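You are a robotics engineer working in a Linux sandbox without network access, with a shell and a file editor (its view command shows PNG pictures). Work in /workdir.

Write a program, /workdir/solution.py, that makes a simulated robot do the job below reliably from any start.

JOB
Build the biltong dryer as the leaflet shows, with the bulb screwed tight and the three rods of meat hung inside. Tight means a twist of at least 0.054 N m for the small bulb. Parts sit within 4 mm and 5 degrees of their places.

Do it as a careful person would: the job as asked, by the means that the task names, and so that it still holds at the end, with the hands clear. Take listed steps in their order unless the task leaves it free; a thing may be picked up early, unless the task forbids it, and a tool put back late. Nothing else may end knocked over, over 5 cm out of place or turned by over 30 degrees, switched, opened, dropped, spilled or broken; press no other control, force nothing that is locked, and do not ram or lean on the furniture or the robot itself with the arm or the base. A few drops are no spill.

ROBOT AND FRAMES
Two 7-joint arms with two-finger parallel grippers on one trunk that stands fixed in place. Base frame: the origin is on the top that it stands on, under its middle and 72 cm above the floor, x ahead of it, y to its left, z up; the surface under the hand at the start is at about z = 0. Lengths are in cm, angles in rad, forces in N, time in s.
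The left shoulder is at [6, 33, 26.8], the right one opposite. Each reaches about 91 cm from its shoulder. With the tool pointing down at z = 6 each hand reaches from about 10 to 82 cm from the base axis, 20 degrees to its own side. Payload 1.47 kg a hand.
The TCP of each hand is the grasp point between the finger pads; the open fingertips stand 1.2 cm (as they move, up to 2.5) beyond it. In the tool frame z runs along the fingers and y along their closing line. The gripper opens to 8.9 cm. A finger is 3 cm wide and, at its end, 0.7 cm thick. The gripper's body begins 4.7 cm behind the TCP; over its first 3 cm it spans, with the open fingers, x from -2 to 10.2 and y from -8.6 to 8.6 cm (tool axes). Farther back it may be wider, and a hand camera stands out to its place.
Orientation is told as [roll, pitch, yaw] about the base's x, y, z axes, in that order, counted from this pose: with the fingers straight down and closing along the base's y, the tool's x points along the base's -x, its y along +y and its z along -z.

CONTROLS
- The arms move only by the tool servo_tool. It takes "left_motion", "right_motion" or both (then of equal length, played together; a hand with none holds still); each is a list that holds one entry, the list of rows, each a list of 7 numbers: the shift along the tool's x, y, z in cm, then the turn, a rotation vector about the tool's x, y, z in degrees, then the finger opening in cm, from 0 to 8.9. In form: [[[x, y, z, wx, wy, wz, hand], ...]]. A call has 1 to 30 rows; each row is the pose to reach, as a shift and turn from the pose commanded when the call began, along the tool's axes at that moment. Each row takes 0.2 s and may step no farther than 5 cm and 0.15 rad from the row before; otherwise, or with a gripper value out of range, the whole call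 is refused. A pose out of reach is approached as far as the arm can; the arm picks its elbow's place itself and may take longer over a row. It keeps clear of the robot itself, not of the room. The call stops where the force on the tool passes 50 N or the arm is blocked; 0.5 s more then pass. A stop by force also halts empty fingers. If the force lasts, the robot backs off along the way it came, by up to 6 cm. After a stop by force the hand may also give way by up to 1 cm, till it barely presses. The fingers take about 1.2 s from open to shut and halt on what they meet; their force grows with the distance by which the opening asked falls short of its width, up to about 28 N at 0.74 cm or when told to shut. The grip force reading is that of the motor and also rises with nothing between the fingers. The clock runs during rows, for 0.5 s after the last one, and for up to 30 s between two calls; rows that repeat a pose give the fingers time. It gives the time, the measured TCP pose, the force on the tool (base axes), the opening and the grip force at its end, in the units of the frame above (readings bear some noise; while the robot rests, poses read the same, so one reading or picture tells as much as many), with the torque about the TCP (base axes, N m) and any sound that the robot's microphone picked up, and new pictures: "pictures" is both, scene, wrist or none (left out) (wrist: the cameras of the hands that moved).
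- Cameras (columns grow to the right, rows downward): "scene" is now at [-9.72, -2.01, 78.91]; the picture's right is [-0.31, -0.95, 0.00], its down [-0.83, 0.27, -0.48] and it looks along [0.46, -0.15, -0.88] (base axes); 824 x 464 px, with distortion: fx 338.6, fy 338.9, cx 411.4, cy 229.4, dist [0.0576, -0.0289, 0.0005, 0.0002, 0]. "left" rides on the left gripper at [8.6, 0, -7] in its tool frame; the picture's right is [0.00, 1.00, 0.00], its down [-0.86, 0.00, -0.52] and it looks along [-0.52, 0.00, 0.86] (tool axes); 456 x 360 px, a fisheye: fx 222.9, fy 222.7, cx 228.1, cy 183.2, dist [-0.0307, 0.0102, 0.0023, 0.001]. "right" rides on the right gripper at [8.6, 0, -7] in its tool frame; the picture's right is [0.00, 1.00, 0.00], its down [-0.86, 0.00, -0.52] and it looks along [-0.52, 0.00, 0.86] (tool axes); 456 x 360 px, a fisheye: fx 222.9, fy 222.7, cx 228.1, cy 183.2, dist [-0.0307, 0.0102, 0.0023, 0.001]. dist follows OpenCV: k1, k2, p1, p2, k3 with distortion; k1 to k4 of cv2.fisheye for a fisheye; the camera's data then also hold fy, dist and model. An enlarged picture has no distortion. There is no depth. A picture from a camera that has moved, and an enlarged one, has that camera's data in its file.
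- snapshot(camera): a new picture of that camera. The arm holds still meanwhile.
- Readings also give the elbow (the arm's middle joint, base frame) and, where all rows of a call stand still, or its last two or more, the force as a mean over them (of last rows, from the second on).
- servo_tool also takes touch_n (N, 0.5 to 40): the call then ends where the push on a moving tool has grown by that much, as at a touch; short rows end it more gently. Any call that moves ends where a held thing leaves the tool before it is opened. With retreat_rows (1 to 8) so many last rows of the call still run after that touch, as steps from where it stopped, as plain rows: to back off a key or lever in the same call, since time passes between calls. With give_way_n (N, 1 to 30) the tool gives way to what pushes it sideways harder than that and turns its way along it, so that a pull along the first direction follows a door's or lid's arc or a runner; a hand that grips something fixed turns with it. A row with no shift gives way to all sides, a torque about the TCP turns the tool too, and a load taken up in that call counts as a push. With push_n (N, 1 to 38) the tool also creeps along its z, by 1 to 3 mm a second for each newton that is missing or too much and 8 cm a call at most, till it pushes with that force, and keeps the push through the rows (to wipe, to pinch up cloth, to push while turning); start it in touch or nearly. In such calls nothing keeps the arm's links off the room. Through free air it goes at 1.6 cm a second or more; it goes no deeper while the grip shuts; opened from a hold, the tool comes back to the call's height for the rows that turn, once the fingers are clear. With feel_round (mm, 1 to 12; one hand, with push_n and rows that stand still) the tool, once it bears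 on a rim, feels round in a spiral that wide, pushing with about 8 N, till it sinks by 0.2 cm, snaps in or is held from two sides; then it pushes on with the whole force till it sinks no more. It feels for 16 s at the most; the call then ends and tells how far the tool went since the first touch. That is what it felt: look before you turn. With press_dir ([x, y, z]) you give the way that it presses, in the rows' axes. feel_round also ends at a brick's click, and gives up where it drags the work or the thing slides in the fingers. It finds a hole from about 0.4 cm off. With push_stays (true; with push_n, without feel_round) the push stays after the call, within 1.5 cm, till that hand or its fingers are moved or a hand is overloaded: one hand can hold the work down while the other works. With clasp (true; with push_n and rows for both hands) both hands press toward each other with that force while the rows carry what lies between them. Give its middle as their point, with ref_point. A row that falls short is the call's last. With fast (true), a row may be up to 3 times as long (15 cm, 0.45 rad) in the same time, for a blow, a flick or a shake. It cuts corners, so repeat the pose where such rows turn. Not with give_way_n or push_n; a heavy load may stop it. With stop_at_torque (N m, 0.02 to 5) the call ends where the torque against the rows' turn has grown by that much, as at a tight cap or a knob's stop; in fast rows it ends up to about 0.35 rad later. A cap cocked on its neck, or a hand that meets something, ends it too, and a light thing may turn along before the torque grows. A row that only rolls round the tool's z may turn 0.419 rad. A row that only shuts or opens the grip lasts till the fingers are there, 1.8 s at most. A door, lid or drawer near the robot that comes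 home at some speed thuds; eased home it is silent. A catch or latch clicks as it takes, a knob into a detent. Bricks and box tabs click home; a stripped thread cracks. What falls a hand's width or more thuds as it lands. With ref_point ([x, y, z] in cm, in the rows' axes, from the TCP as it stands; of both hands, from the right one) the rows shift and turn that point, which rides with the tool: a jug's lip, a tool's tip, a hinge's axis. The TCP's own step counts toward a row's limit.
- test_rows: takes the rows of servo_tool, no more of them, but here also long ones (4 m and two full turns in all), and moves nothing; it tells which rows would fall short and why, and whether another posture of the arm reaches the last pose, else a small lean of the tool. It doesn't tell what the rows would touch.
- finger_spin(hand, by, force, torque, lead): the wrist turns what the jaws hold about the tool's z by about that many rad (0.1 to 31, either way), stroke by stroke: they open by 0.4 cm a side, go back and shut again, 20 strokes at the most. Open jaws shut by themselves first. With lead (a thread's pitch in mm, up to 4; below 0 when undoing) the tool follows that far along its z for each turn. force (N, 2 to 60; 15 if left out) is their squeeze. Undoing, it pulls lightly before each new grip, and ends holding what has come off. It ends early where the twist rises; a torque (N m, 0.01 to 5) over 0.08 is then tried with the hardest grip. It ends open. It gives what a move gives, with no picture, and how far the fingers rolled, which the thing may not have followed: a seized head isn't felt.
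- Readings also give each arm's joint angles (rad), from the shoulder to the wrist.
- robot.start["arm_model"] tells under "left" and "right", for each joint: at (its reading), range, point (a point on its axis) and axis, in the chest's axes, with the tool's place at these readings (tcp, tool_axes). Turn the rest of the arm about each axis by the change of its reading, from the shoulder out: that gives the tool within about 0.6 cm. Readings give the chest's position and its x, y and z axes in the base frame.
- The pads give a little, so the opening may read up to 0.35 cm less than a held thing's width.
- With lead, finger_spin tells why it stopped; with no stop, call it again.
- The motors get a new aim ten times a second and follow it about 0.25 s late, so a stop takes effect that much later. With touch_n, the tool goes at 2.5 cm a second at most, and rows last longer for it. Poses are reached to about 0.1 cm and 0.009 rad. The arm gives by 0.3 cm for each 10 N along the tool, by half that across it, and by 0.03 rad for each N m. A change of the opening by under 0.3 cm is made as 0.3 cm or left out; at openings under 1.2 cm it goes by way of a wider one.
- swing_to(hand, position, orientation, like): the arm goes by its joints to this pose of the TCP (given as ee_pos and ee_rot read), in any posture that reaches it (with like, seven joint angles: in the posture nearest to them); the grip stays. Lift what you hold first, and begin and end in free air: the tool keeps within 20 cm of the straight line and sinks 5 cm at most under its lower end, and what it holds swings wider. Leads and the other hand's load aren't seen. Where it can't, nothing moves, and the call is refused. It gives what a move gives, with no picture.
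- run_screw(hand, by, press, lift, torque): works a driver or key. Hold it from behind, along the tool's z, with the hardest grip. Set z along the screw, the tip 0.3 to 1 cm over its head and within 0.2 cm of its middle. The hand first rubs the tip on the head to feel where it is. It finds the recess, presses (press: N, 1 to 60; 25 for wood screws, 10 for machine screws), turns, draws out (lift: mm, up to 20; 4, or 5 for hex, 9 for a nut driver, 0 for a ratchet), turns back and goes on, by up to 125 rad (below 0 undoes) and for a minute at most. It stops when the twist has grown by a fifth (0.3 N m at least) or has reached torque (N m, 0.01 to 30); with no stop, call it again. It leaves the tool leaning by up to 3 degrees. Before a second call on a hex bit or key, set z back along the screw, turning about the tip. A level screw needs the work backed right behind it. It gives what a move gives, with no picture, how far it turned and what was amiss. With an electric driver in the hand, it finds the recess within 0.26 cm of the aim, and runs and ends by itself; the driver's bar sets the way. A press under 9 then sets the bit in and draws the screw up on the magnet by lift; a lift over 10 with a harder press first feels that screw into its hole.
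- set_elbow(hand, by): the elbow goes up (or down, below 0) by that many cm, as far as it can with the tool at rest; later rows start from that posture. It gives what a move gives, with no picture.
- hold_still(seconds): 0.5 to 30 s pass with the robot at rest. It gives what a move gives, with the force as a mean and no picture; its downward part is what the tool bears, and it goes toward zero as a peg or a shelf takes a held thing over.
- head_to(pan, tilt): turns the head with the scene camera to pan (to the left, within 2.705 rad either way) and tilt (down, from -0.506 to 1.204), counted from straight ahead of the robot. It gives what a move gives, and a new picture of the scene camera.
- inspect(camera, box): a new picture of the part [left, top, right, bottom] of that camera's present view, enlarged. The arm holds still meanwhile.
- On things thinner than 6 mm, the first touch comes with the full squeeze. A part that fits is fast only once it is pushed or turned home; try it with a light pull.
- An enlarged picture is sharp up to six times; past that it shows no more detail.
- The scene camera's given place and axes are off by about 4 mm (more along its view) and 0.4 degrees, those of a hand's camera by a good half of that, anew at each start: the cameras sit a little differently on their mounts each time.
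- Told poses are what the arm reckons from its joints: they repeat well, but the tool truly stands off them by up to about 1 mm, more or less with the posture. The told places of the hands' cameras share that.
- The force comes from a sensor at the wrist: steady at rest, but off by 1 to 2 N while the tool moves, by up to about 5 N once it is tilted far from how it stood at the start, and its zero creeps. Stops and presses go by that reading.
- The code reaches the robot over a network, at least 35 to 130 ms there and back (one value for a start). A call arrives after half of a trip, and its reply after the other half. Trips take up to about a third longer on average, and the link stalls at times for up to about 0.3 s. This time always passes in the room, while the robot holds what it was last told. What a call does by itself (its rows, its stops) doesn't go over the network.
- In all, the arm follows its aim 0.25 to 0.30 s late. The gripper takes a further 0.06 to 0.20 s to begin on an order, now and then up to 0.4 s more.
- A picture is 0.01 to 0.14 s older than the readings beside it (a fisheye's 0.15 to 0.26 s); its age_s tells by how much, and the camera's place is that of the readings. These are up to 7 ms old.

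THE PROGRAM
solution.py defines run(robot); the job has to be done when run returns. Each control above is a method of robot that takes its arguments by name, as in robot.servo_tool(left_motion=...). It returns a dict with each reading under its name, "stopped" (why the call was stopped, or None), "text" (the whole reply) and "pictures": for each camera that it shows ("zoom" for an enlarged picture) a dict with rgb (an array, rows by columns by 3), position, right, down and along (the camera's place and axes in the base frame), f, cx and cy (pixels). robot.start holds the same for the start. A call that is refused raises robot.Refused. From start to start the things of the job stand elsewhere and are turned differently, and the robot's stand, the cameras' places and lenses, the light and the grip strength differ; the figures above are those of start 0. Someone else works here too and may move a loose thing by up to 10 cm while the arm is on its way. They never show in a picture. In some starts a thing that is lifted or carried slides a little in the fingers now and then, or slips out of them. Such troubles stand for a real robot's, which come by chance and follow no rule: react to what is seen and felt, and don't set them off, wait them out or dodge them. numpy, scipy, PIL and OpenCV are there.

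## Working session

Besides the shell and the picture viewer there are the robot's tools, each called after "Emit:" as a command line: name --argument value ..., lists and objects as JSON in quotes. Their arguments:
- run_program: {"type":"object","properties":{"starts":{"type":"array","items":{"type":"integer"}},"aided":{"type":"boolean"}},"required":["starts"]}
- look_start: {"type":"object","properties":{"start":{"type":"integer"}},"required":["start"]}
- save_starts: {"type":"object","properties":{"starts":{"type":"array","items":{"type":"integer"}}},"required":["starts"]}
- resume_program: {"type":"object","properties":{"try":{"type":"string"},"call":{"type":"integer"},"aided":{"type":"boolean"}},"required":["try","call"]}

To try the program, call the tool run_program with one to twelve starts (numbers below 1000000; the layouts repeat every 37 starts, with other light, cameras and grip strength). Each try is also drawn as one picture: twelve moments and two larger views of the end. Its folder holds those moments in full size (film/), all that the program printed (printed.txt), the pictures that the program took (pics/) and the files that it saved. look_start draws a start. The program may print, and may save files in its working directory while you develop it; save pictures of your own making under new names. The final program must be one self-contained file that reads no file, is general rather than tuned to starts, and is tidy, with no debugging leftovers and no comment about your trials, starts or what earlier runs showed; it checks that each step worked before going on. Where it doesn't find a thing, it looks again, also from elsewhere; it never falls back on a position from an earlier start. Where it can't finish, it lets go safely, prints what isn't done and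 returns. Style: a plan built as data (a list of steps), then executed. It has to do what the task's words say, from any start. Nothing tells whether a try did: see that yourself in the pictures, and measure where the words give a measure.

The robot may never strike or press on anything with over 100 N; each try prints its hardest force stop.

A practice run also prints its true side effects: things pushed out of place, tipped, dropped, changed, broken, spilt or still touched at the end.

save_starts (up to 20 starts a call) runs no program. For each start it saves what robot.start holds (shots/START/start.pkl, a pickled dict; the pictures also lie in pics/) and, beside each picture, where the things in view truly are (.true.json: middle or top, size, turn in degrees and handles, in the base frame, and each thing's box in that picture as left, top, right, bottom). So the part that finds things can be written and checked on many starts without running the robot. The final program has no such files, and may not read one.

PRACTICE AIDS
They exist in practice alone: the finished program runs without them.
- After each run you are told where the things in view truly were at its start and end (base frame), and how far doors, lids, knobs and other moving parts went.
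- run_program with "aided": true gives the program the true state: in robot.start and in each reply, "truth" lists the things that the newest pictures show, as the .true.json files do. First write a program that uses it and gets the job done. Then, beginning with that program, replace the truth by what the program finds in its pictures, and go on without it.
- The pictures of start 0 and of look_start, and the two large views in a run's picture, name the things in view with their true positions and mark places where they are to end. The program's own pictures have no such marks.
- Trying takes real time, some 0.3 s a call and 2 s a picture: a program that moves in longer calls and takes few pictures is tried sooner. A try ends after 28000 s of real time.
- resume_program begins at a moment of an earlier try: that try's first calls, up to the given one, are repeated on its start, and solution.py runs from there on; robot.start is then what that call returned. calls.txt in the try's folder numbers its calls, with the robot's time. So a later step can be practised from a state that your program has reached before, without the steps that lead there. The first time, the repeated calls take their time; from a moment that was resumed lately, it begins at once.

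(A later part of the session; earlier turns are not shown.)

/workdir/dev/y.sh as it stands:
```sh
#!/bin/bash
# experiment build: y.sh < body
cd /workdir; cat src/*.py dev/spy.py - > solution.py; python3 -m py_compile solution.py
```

```bash
cd /workdir && echo ---2; grep -n "step 0" -A22 runs/018_start2/log.txt | cut -c1-230;  grep -n "step 10" -A22 runs/018_start2/log.txt | cut -c1-230; for s in 1 2; do grep "lowered\|== step" runs/018_start$s/log.txt | awk '{printf "%s ", ($1=="==")?"|"$3":":$3}'; echo; done
```

```text
---2
46:== step 0 screw in the bulb calls 42 cpu 48
47-  take left (29.05 24.04 6.27 y15.1 t0.0) put (26.15 -8.48 8.58 y0.1 t0.1)
48-   examine rack 0.70 (33.45 28.04 0.02 y0.1 t0.0) -> (33.54 28.03 0.01 y-0.0 t0.1) 17
49-   examine bulb 0.63 (29.13 24.03 0.81 y-0.0 t0.1) -> (29.17 24.03 0.84 y-0.0 t0.1) 16
50-   examine bulb 0.80 (29.17 24.03 0.84 y-0.0 t0.1) -> (29.14 24.03 0.90 y-0.0 t0.1) 19
51-   gripped 113.2 [29.17, 24.04, 6.35] F [0.4, 0.2, 0.5] T [0.01, 0.04, -0.01] w 2.55  
52-   sight base 0.86 (26.19 -8.43 0.04 y0.1 t0.0) held 0.54 [ 0.018  0.015  0.178 -0.003  0.017 -0.   ] ['0.83', '0.57', '0.60'] [] 20
53-   over mouth 118.7 [26.2, -8.45, 10.54] F [0.1, 0.2, -0.2] T [-0.03, 0.02, 0.0] w 2.55  
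54-     err [ 0.007 -0.003  0.025 -0.002  0.001 -0.002]
55-   stop 120.6 [26.23, -8.41, 9.47] F [0.5, -0.5, 0.3] T [0.04, -0.01, 0.01] w 2.55 ommanded pose now lies on the row's line, as far along as the tool got 
56-   lowered to 0.71
57-   spin None 17.104 0.17
58-   spin the twist at the wrist rose to the torque asked for 1.449 0.05
59-   spin the twist at the wrist rose to the torque asked for 0.017 0.03
60-   examine bulb 0.75 (26.19 -8.43 3.14 y-15.1 t0.0) -> (26.60 -8.09 3.16 y-15.1 t0.0) 25
61-   placed [ 0.311  0.432  0.023 -0.    -0.001 -0.   ]
62-== step 1 set the guard over the bulb calls 70 cpu 51
63-  take left (56.87 26.68 5.74 y150.0 t3.3) put (26.19 -8.43 8.44 y90.1 t0.0)
64-   examine guard 0.86 0.86 0.55 (57.18 26.84 -0.25 y-0.0 t3.3) -> (56.93 26.68 0.01 y-0.0 t0.1) 26
65-   examine guard 0.87 (56.93 26.68 0.01 y-0.0 t0.1) -> (56.92 26.66 0.02 y-0.0 t0.1) 28
66-   gripped 244.7 [56.88, 26.72, 5.98] F [0.3, 0.1, -0.2] T [-0.02, 0.03, 0.01] w 5.12  
67-   sight base 0.85 (26.57 -8.03 0.04 y-0.9 t0.0) held 0.78 [ 0.135  0.015  0.007 -0.001  0.007 -0.   ] ['0.86', '0.67', '0.73'] [] 29
68-   sight base 0.91 (26.58 -8.02 0.06 y-0.9 t0.0) held 0.75 [ 0.001 -0.025  0.007 -0.001  0.003 -0.   ] ['0.86', '0.67', '0.61'] [] 32
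184:== step 10 hang the near rod in its notches calls 294 cpu 83
185-  take right (46.13 -48.95 15.05 y-97.5 t14.4) put (23.84 -8.03 16.54 y-90.7 t14.3)
186-   examine rod stand 0.57 (32.39 -47.16 0.12 y-7.5 t0.0) -> (32.43 -47.13 0.10 y-7.5 t0.0) 126
187-   examine rod 0.49 (45.72 -48.87 3.70 y-7.5 t0.0) -> (45.83 -48.91 3.68 y-7.6 t0.2) 125
188-   visit not free
189-   cand rod stand 0.23 0.53 (32.48 -47.16 0.05 y-7.6 t0.1)
190-   cand rod stand 0.11 0.30 (31.48 -54.59 0.00 y-8.4 t0.1)
191-   cand rod stand 0.08 0.22 (44.71 -49.50 0.01 y83.3 t0.0)
192-hang the near rod in its notches: the rod was not where it had been
193-  take right (46.18 -48.96 15.02 y-97.6 t14.2) put (23.84 -8.03 16.54 y-90.7 t14.3)
194-   examine rod stand 0.61 (32.48 -47.16 0.05 y-7.6 t0.1) -> (32.40 -47.16 0.06 y-7.4 t0.1) 133
195-   examine rod 0.55 (45.68 -48.89 3.69 y-7.4 t0.1) -> (45.85 -48.82 3.64 y-7.7 t0.2) 132
196-   examine rod 0.56 (45.85 -48.82 3.64 y-7.7 t0.2) -> (45.84 -48.82 3.60 y-7.7 t0.3) 135
197-   gripped 571.1 [46.25, -48.92, 14.92] F [0.0, -0.4, -0.3] T [0.11, 0.07, 0.0] w 0.8  
198-   sight base 0.68 (26.61 -8.03 -0.02 y-0.9 t0.1) held 0.72 [-0.121 -0.008  0.004  0.001 -0.003  0.003] ['0.77', '0.60', '0.90'] ['(26.74 3.32 1.03 y89.1 t0.6)', '(26.54 -19.69 1.01 y-91.3 t0.3)'] 136
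199-   sight base 0.70 (26.60 -8.04 -0.01 y-0.9 t0.1) held 0.71 [-0.061  0.019 -0.128 -0.002 -0.011 -0.003] ['0.61', '0.74', '0.76'] ['(26.70 3.32 1.06 y89.1 t0.6)', '(26.50 -19.61 1.05 y-90.9 t0.2)'] 139
200-   over mouth 586.9 [23.82, -7.92, 18.28] F [0.3, -0.6, -1.3] T [0.08, 0.05, -0.02] w 0.8  
201-     err [-0.089  0.01   0.041  0.004  0.002  0.003]
202-   stop 589.5 [23.83, -7.84, 16.5] F [0.1, -1.2, 0.7] T [0.13, 0.0, -0.02] w 0.8 ommanded pose now lies on the row's line, as far along as the tool got 
203-   lowered to 0.08
204-   examine rod 0.74 (23.42 -8.01 5.19 y-0.7 t0.0) -> (23.44 -7.96 5.21 y-0.9 t0.0) 144
205-   placed [ 0.02   0.051  0.014 -0.    -0.    -0.004]
206-== step 11 put on the lid calls 336 cpu 92
|0: 0.75 |1: -0.19 |2: -0.14 |3: -0.04 |4: 0.07 |5: 0.04 |6: -0.11 |7: 13.20 13.29 -0.04 |8: 0.00 |9: -0.04 |10: 0.01 |11: 0.24 |12: -0.11 
|0: 0.71 |1: -0.09 |2: -0.19 |3: -0.11 |4: 0.10 |5: 0.02 |6: 13.20 -0.04 |7: 0.04 |8: 0.05 |9: -0.06 |10: 0.08 |11: 0.29 |12: -0.04 
```

```bash
cd /workdir && ls && wc -l src/*.py && cat dev/z.sh
```

```text
__pycache__
dev
pics
runs
shots
solution.py
src
start0
tab.py
tab.txt
   21 src/00_head.py
   80 src/10_poses.py
  132 src/20_shapes.py
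   54 src/25_gripper.py
  158 src/27_kit.py
  270 src/30_seeing.py
  146 src/40_hand.py
   82 src/45_kinds.py
  164 src/50_bench.py
   62 src/55_plan.py
  263 src/60_build.py
 1432 total
#!/bin/bash
# step build: z.sh FIRST LAST [run folder to resume from]
cd /workdir; python3 -c "import sys;print(open('dev/body.py').read()%($1,$2,'$3'))" | dev/y.sh
if [ -n "$3" ]; then python3 -c "import pickle;print('resume at call',pickle.load(open('runs/$3/state_%02d.pkl'%$1,'rb'))['calls'])"; fi
```

```bash
cd /workdir && cat src/00_head.py src/10_poses.py src/20_shapes.py src/25_gripper.py src/27_kit.py
```

```text
"""Builds the biltong dryer. Lengths are in cm, angles in rad, forces in N."""
import copy
import functools
import itertools
import math
from dataclasses import dataclass

import cv2
import numpy as np
from scipy import ndimage
from scipy.spatial import ConvexHull
from scipy.spatial.transform import Rotation

PI = math.pi
ROW_TURN = 0.14
OPEN = 8.9
PIXEL_ORIGIN = 0.25
FAINT_EDGE = 3.0
CLEAR_EDGE = 14.0


# ---------------------------------------------------------------- poses

def make_pose(position=(0, 0, 0), rotation=None):
    pose = np.eye(4)
    pose[:3, 3] = position
    if rotation is not None:
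        pose[:3, :3] = rotation
    return pose


def shift(x=0.0, y=0.0, z=0.0):
    return make_pose((x, y, z))


def turn(x=0.0, y=0.0, z=0.0):
    return make_pose(rotation=Rotation.from_rotvec((x, y, z)).as_matrix())


def inverse(pose):
    return make_pose(-pose[:3, :3].T @ pose[:3, 3], pose[:3, :3].T)


def apply(pose, points):
    return np.asarray(points, float) @ pose[:3, :3].T + pose[:3, 3]


def rotvec(pose):
    return Rotation.from_matrix(pose[:3, :3]).as_rotvec()


def nudged(pose, change):
    """The pose shifted by change[:3] and turned by change[3:], in its own axes."""
    return pose @ shift(*change[:3]) @ turn(*change[3:])


def difference(start, end):
    """The change that nudges start into end."""
    relative = inverse(start) @ end
    return np.r_[relative[:3, 3], rotvec(relative)]


def heading(pose):
    return math.atan2(pose[1, 0] - pose[0, 1], pose[0, 0] + pose[1, 1])


def tilt(pose):
    return math.acos(np.clip(pose[2, 2], -1, 1))


def upright(pose):
    return shift(*pose[:3, 3]) @ turn(z=heading(pose))


def wrap(angle):
    return (angle + PI) % (2 * PI) - PI


def unit(vectors):
    vectors = np.asarray(vectors, float)
    return vectors / np.maximum(np.linalg.norm(vectors, axis=-1, keepdims=True), 1e-9)


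def distance(a, b):
    return float(np.linalg.norm(a[:3, 3] - b[:3, 3]))


DOWN = make_pose(rotation=np.diag([-1.0, 1.0, -1.0]))


def tool_pose(position, yaw=0.0, lean=0.0):
    """Fingers down, turned by yaw, then leant about the closing line (above 0 the camera's side rises)."""
    return shift(*position) @ turn(z=yaw) @ turn(y=lean) @ DOWN


def straight(start, end, step):
    """Poses along the straight way from start to end, at most step cm apart."""
    change = difference(start, end)
    count = max(1, math.ceil(max(np.linalg.norm(change[:3]) / step, np.linalg.norm(change[3:]) / ROW_TURN)))
    return [nudged(start, change * (k + 1) / count) for k in range(count)]


# ---------------------------------------------------------------- shapes

SIDEWAYS, INWARD, AWAY = (1, 0), (-1, 1), (-1, 0.15)
WOOD, GREY, BLUE = (-0.5, -0.06), (-0.1, 0.06), (0.0, 0.4)


class Solid:
    """A convex lump, for hiding edges and for keeping clear."""

    def __init__(self, corners, glass=False):
        self.glass = glass
        hull = ConvexHull(np.asarray(corners, float))
        self.planes = np.unique(hull.equations.round(5), axis=0)
        self.corners = hull.points[hull.vertices]
        self.facets = hull.points[hull.simplices]
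        self.middle = (hull.min_bound + hull.max_bound) / 2
        self.radius = float(np.linalg.norm(hull.points - self.middle, axis=1).max())

    def gap(self, points):
        return (points @ self.planes[:, :3].T + self.planes[:, 3]).max(axis=-1)

    def hides(self, points, eye):
        at_points = points @ self.planes[:, :3].T + self.planes[:, 3] + 0.02
        at_eye = self.planes[:, :3] @ eye + self.planes[:, 3] + 0.02
        slope = at_eye - at_points
        crossing = -at_points / np.where(np.abs(slope) < 1e-9, 1e-9, slope)
        enters = np.where(slope < 0, crossing, 0).max(axis=1)
        leaves = np.where(slope >= 0, crossing, 1).min(axis=1)
        return (np.maximum(enters, 0) < np.minimum(leaves, 1)) & (at_eye.max() > 0)

    def skin(self, spacing=1.0):
        points = []
        for a, b, c in self.facets:
            count = math.ceil(max(map(np.linalg.norm, (b - a, c - a, c - b))) / (0.6 * spacing))
            steps = np.array([(i, j) for i in range(count + 1) for j in range(count + 1 - i)]) / count
            points.append(a + steps @ np.array([b - a, c - a]))
        points = np.vstack([self.corners] + points)
        return points[np.unique((points / spacing).round(), axis=0, return_index=True)[1]]


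def rectangle(half_x, half_y, z, x=0.0, y=0.0, corner=0.0):
    """The corners of a level rectangle, anticlockwise, rounded off if asked."""
    points = []
    for quarter, (side_x, side_y) in enumerate(((1, 1), (-1, 1), (-1, -1), (1, -1))):
        for angle in (quarter + np.linspace(0, 1, 4 if corner else 1)) * PI / 2:
            points.append((x + side_x * (half_x - corner) + corner * math.cos(angle),
                           y + side_y * (half_y - corner) + corner * math.sin(angle), z))
    return points


def circle(radius, z, count=24):
    return [(radius * math.cos(a), radius * math.sin(a), z) for a in np.arange(count) * 2 * PI / count]


def block(half_x, half_y, low, high, x=0.0, y=0.0, glass=False):
    return Solid(rectangle(half_x, half_y, low, x, y) + rectangle(half_x, half_y, high, x, y), glass)


class Shape:
    """A part's edges in short pieces, its round surfaces and its solids, in the part's own axes."""

    def __init__(self, piece=0.8):
        self.piece = piece
        self.pieces = np.zeros((0, 9))
        self.cones = []
        self.solids = []
        self.patches = []

    def cut(self, start, end):
        count = max(1, round(np.linalg.norm(np.subtract(end, start)) / self.piece))
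        half = np.subtract(end, start) / count / 2
        return np.array([np.r_[start + half * (2 * k + 1), half] for k in range(count)])

    def line(self, start, end, facing=(0, 0, 0)):
        """An edge; with facing, it shows only from that side."""
        self.pieces = np.vstack([self.pieces, [np.r_[row, unit(facing)] for row in self.cut(start, end)]])

    def loop(self, points, facing=None):
        """A closed edge; facing is (outward, upward) for a level, anticlockwise one."""
        for start, end in zip(points, points[1:] + points[:1]):
            outward = unit(np.cross(np.subtract(end, start), (0, 0, 1)))
            self.line(start, end, facing[0] * outward + (0, 0, facing[1]) if facing else (0, 0, 0))

    def ring(self, radius, z, facing=None):
        self.loop(circle(radius * 1.008, z, 24 if radius > 1 else 12), facing)

    def box(self, half_x, half_y, low, high, x=0.0, y=0.0):
        lower, upper = rectangle(half_x, half_y, low, x, y), rectangle(half_x, half_y, high, x, y)
        self.loop(lower, SIDEWAYS)
        self.loop(upper)
        for start, end in zip(lower, upper):
            self.line(start, end)
        self.solids.append(Solid(lower + upper))

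    def lathe(self, *profile, frame=np.eye(4)):
        """A convex round body about the frame's z, from (radius, z) pairs."""
        self.cones += [(frame, *pair) for pair in zip(profile, profile[1:])]
        self.solids.append(Solid(apply(frame, [point for radius, z in profile for point in circle(radius, z, 20)])))

    def paint(self, tint, points):
        """Points of the upper side whose colour lies in that range from warm to cool."""
        self.patches += [(tint, point) for point in points]

    def include(self, other, pose):
        pieces = (other.pieces.reshape(-1, 3) @ pose[:3, :3].T).reshape(-1, 9)
        self.pieces = np.vstack([self.pieces, pieces + np.r_[pose[:3, 3], np.zeros(6)]])
        self.cones += [(pose @ frame, *ends) for frame, *ends in other.cones]
        self.patches += [(tint, apply(pose, point)) for tint, point in other.patches]
        self.solids += [Solid(apply(pose, solid.corners), solid.glass) for solid in other.solids]

    def edges(self, eye):
        """Middles and half spans of the pieces and outlines that face an eye."""
        facing = self.pieces[:, 6:]
        shows = ((unit(eye - self.pieces[:, :3]) * facing).sum(axis=1) > 0.12) | ~facing.any(axis=1)
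        found = [self.pieces[shows, :6]]
        for frame, (r0, z0), (r1, z1) in self.cones:
            x, y, z = apply(inverse(frame), eye)
            cosine = (r0 + (r1 - r0) * (z - z0) / (z1 - z0)) / max(math.hypot(x, y), 1e-6)
            for side in (-1, 1) if abs(cosine) < 1 else ():
                spoke = frame @ turn(z=math.atan2(y, x) + side * math.acos(cosine))
                found.append(self.cut(*apply(spoke, [(r0, 0, z0), (r1, 0, z1)])))
        found = np.vstack(found)
        return found[:, :3], found[:, 3:]

    def skin(self):
        return np.vstack([solid.skin() for solid in self.solids])

    def corners(self):
        return np.vstack([solid.corners for solid in self.solids])

def prism(half_x, outline):
    """A solid from an outline in y and z."""
    return Solid([(x, y, z) for x in (-half_x, half_x) for y, z in outline])


def finger_reach(opening):
    """How far the fingertips stand beyond the TCP."""
    return math.sqrt(5.5 ** 2 - (opening / 2 - 0.9) ** 2) - 3.0


@functools.cache
def gripper_solids(opening):
    """The two pads, then the rest of the hand, in the tool's axes."""
    pad, tip = opening / 2, finger_reach(opening)
    solids = [prism(1.55, [(side * (pad + y), tip + z) for y, z in ((0, 0), (0.7, 0), (0.8, -3.8), (0, -3.8))])
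              for side in (-1, 1)]
    for side in (-1, 1):
        rib = ((0.7, -0.6), (1.2, -1.3), (1.8, -3.7), (3.3, -5.8), (0.7, -5.8))
        elbow = ((pad + 0.5, tip - 4.2), (pad + 3.3, tip - 5.8), (pad + 4.1, tip - 7.6), (4.0, -10.0), (1.5, -7.6))
        solids += [prism(0.8, [(side * (pad + y), tip + z) for y, z in rib]), prism(1.5, [(side * y, z) for y, z in elbow])]
    solids.append(Solid(rectangle(2.2, 3.5, -4.7) + rectangle(2.6, 5.5, -8) + rectangle(3.8, 5.5, -15, corner=2)))
    solids.append(block(1.15, 1.5, -11.9, -8.1, x=-4.55))
    solids.append(block(1.6, 1.6, -9.6, -5.6, x=9.0))
    solids.append(block(3.5, 1.6, -13, -9, x=6.5))
    solids.append(Solid(circle(5, -15, 12) + circle(5.5, -28, 12)))
    return solids


@functools.cache
def gripper_skin(opening):
    solids = gripper_solids(opening)
    return np.vstack([solid.skin(0.5) for solid in solids[:3] + solids[4:5]] + [solid.skin(1.2) for solid in solids[3:]])


def clearance(points, poses, obstacles, enough=3.0):
    """The least gap between points that ride through the poses and the obstacles, up to enough."""
    least = enough
    for pose in poses:
        moved = apply(pose, points)
        low, high = moved.min(axis=0), moved.max(axis=0)
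        for place, solid, bounds in obstacles:
            if (bounds[0] - least < high).all() and (bounds[1] + least > low).all():
                near = moved[((moved > bounds[0] - least) & (moved < bounds[1] + least)).all(axis=1)]
                if len(near):
                    least = min(least, solid.gap(apply(place, near)).min())
        if least < 0:
            break
    return least


def as_obstacles(placed):
    corners = [apply(pose, solid.corners) for pose, solid in placed]
    return [(inverse(pose), solid, (points.min(axis=0), points.max(axis=0))) for (pose, solid), points in zip(placed, corners)]

# ---------------------------------------------------------------- the kit's parts, each standing on z = 0

MAT = 0.7
DECK = 2.4
POCKET_Y, SLOT_Y, GROOVE, NOTCH = 6.8, 11.51, 5.5, 3.2
BOARD_TOP, NOTCH_DEPTH = 14.8, 1.4


def base_shape():
    shape = Shape(1.0)
    shape.box(7.58, 13.4, 0.1, DECK)
    shape.solids = [block(7.58, 13.4, 0, DECK - 0.25)]
    for side in (-1, 1):
        for y, half_x, half_y in ((POCKET_Y, 4.575, 2.875), (SLOT_Y, 6.55, 0.635)):
            shape.loop(rectangle(half_x + 0.2, half_y + 0.2, DECK, y=side * y))
            shape.loop(rectangle(half_x, half_y, DECK - 0.22, y=side * y), INWARD)
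    shape.lathe((2.22, DECK), (2.22, 2.8), (2.08, 3.0))
    shape.lathe((1.3, 3.0), (1.3, 4.4))
    for radius, z, facing in ((2.22, DECK, SIDEWAYS), (2.22, 2.8, None), (1.3, 4.4, None), (0.84, 4.4, None)):
        shape.ring(radius, z, facing)
    shape.paint(WOOD, rectangle(6, 2, DECK))
    shape.paint(GREY, circle(1.6, DECK + 0.6, 4))
    return shape


def bulb_shape():
    shape = Shape(0.4)
    shape.lathe((0.25, 0), (0.68, 0.3), (0.68, 1.35))
    shape.lathe((0.88, 1.35), (1.28, 2.05), (1.28, 3.85), (0.63, 4.9))
    for radius, z, facing in ((1.28, 2.05, SIDEWAYS), (1.28, 3.85, AWAY), (0.63, 4.9, (-1, -0.3))):
        shape.ring(radius, z, facing)
    shape.paint(GREY, circle(0.7, 4.0, 4))
    return shape


def guard_shape():
    shape = Shape(0.7)
    shape.lathe((2.57, 0), (2.57, 6.1), (2.28, 6.6))
    for radius, z, facing in ((2.57, 0.1, SIDEWAYS), (2.57, 1.2, SIDEWAYS), (2.57, 5.62, SIDEWAYS), (2.28, 6.6, None)):
        shape.ring(radius, z, facing)
    shape.paint(GREY, circle(1.5, 6.6, 6))
    return shape


def dish_shape():
    shape = Shape(0.8)
    shape.loop(rectangle(4.5, 2.8, 0.4, corner=0.78), SIDEWAYS)
    shape.loop(rectangle(4.5, 2.8, 2.6, corner=0.78))
    shape.loop(rectangle(4.3, 2.6, 2.6, corner=0.58))
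    shape.paint(GREY, rectangle(3.5, 1.8, 2.6) + rectangle(1.2, 1.8, 2.6))
    shape.solids = [block(4.3, 2.6, 0, 0.2)]
    for side in (-1, 1):
        shape.solids += [block(4.2, 0.1, 0, 2.6, y=side * 2.7), block(0.1, 2.5, 0, 2.6, x=side * 4.4)]
    return shape


def board_shape():
    """Its grooves face -x."""
    shape, top, seat = Shape(0.7), BOARD_TOP, BOARD_TOP - NOTCH_DEPTH
    for side in (-1, 1):
        inner, near, far, end = (side * y for y in (NOTCH + 0.74, GROOVE - 0.185, GROOVE + 0.185, 6.48))
        shape.loop([(0.6, inner, top), (0.6, end, top), (-0.6, end, top), (-0.6, far, top), (-0.06, far, top),
                    (-0.06, near, top), (-0.6, near, top), (-0.6, inner, top)])
        shape.loop(rectangle(0.6, NOTCH / 2 - 0.74, top, y=side * NOTCH / 2))
        shape.solids += [block(0.6, NOTCH / 2 - 0.74, seat, top, y=side * NOTCH / 2),
                         block(0.6, abs(end - inner) / 2, seat, top, y=(end + inner) / 2)]
        for y in (near, far):
            shape.line((-0.6, y, 0), (-0.6, y, top), (-1, 0, 0))
        x = side * 0.6
        for y in (-6.48, 6.48):
            shape.line((x, y, 0), (x, y, top))
        for y in (-NOTCH, 0, NOTCH):
            notch = [(x, y + across, z) for across, z in ((-0.74, top), (-0.46, top - 0.45), (-0.46, seat),
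                                                          (0.46, seat), (0.46, top - 0.45), (0.74, top))]
            for start, stop in zip(notch, notch[1:]):
                shape.line(start, stop, (side, 0, 0))
    shape.loop(rectangle(0.6, 6.48, 0), SIDEWAYS)
    shape.solids.append(block(0.6, 6.48, 0, seat))
    shape.paint(WOOD, [(0, y, top) for y in (-4.8, -1.6, 1.6, 4.8)])
    return shape


def pane_shape():
    shape = Shape(1.0)
    shape.box(0.4, 10.82, 12.05, 13.4)
    for side in (-1, 1):
        for x in (-0.4, -0.2, 0.0, 0.2):
            shape.line((x, side * 10.82, 13.4), (x + 0.2, side * 10.82, 13.4))
        shape.line((0, side * 11.35, 0), (0, side * 11.35, 13.4))
    shape.line((0, -11.35, 0), (0, 11.35, 0), (0, 0, 1))
    shape.paint(WOOD, [(0, y, 13.4) for y in (-9, -3, 3, 9)])
    shape.solids.append(block(0.15, 11.35, 0, 13.4, glass=True))
    return shape


ROD_AXIS = 9.6


def rod_shape():
    shape, frame = Shape(1.0), shift(z=ROD_AXIS) @ turn(x=PI / 2)
    shape.lathe((0.4, -12), (0.4, 12), frame=frame)
    for side in (-1, 1):
        for radius, y in ((0.4, 12), (0.5, 8.4), (0.5, 5.3)):
            shape.loop(list(apply(frame, circle(radius, side * y, 8))))
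        shape.solids += [block(0.45, 0.95, 0, 8.0, y=side * y) for y in (5.3, 8.4)]
    shape.paint(GREY, [(0, y, ROD_AXIS) for y in (-9, -3, 3, 9)])
    return shape


def lid_shape():
    shape = Shape(1.0)
    shape.box(7.4, 13.0, 0, 1.6)
    shape.lathe((2.75, 1.6), (2.75, 3.2))
    for radius, z, facing in ((2.75, 1.6, SIDEWAYS), (2.75, 3.2, None), (2.33, 3.2, None)):
        shape.ring(radius, z, facing)
    shape.paint(WOOD, rectangle(6, 11, 1.6) + rectangle(5, 4, 1.6))
    shape.paint((-0.1, 0.4), circle(2.2, 3.2, 8))
    return shape


def fan_shape():
    shape = Shape(0.7)
    shape.lathe((2.15, 0), (2.15, 1.35))
    shape.lathe((2.79, 1.35), (2.79, 2.85), (2.6, 3.0))
    for radius, z, facing in ((2.15, 0, SIDEWAYS), (2.79, 1.35, SIDEWAYS), (2.79, 2.82, AWAY)):
        shape.ring(radius, z, facing)
    for radius in (2.42, 1.83, 1.4, 0.96, 0.57):
        shape.ring(radius, 3.0)
    shape.paint((-0.1, 0.15), circle(1.5, 3.0, 6))
    return shape


def rack_shape():
    shape = Shape(1.5)
    shape.box(16.3, 13.8, 0, MAT)
    shape.box(8.4, 12.7, MAT, 3.1, x=7.9)
    shape.solids.append(block(1.2, 1.2, MAT, 2.1, x=-4.4, y=-4.0))
    shape.paint(BLUE, rectangle(6, 12, MAT, x=-8) + rectangle(2, 6, MAT, x=-8) + rectangle(5, 10, 3.1, x=8))
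    return shape


def stand_shape():
    shape = Shape(1.5)
    shape.box(16.1, 13.4, 0, MAT)
    for side in (-1, 1):
        shape.box(6.0, 0.6, MAT, 14.2, x=9.2, y=side * SLOT_Y)
    shape.paint(BLUE, rectangle(2.1, SLOT_Y, 14.2, x=9.2) + rectangle(5, 1.5, MAT, x=9.2) + rectangle(6, 9, MAT, x=-4))
    return shape


def leaflet_shape():
    shape = Shape(2.0)
    face = [(-9.6, 21.1, 0.2), (-9.6, -21.1, 0.2), (5.7, -21.1, 26.5), (5.7, 21.1, 26.5)]
    shape.loop(face)
    shape.paint(GREY, [(0.58 * z - 9.6, y, z) for z in (2, 13, 24) for y in range(-19, 20, 4)])
    shape.solids.append(Solid(face + rectangle(9.6, 21.1, 0)))
    return shape
```

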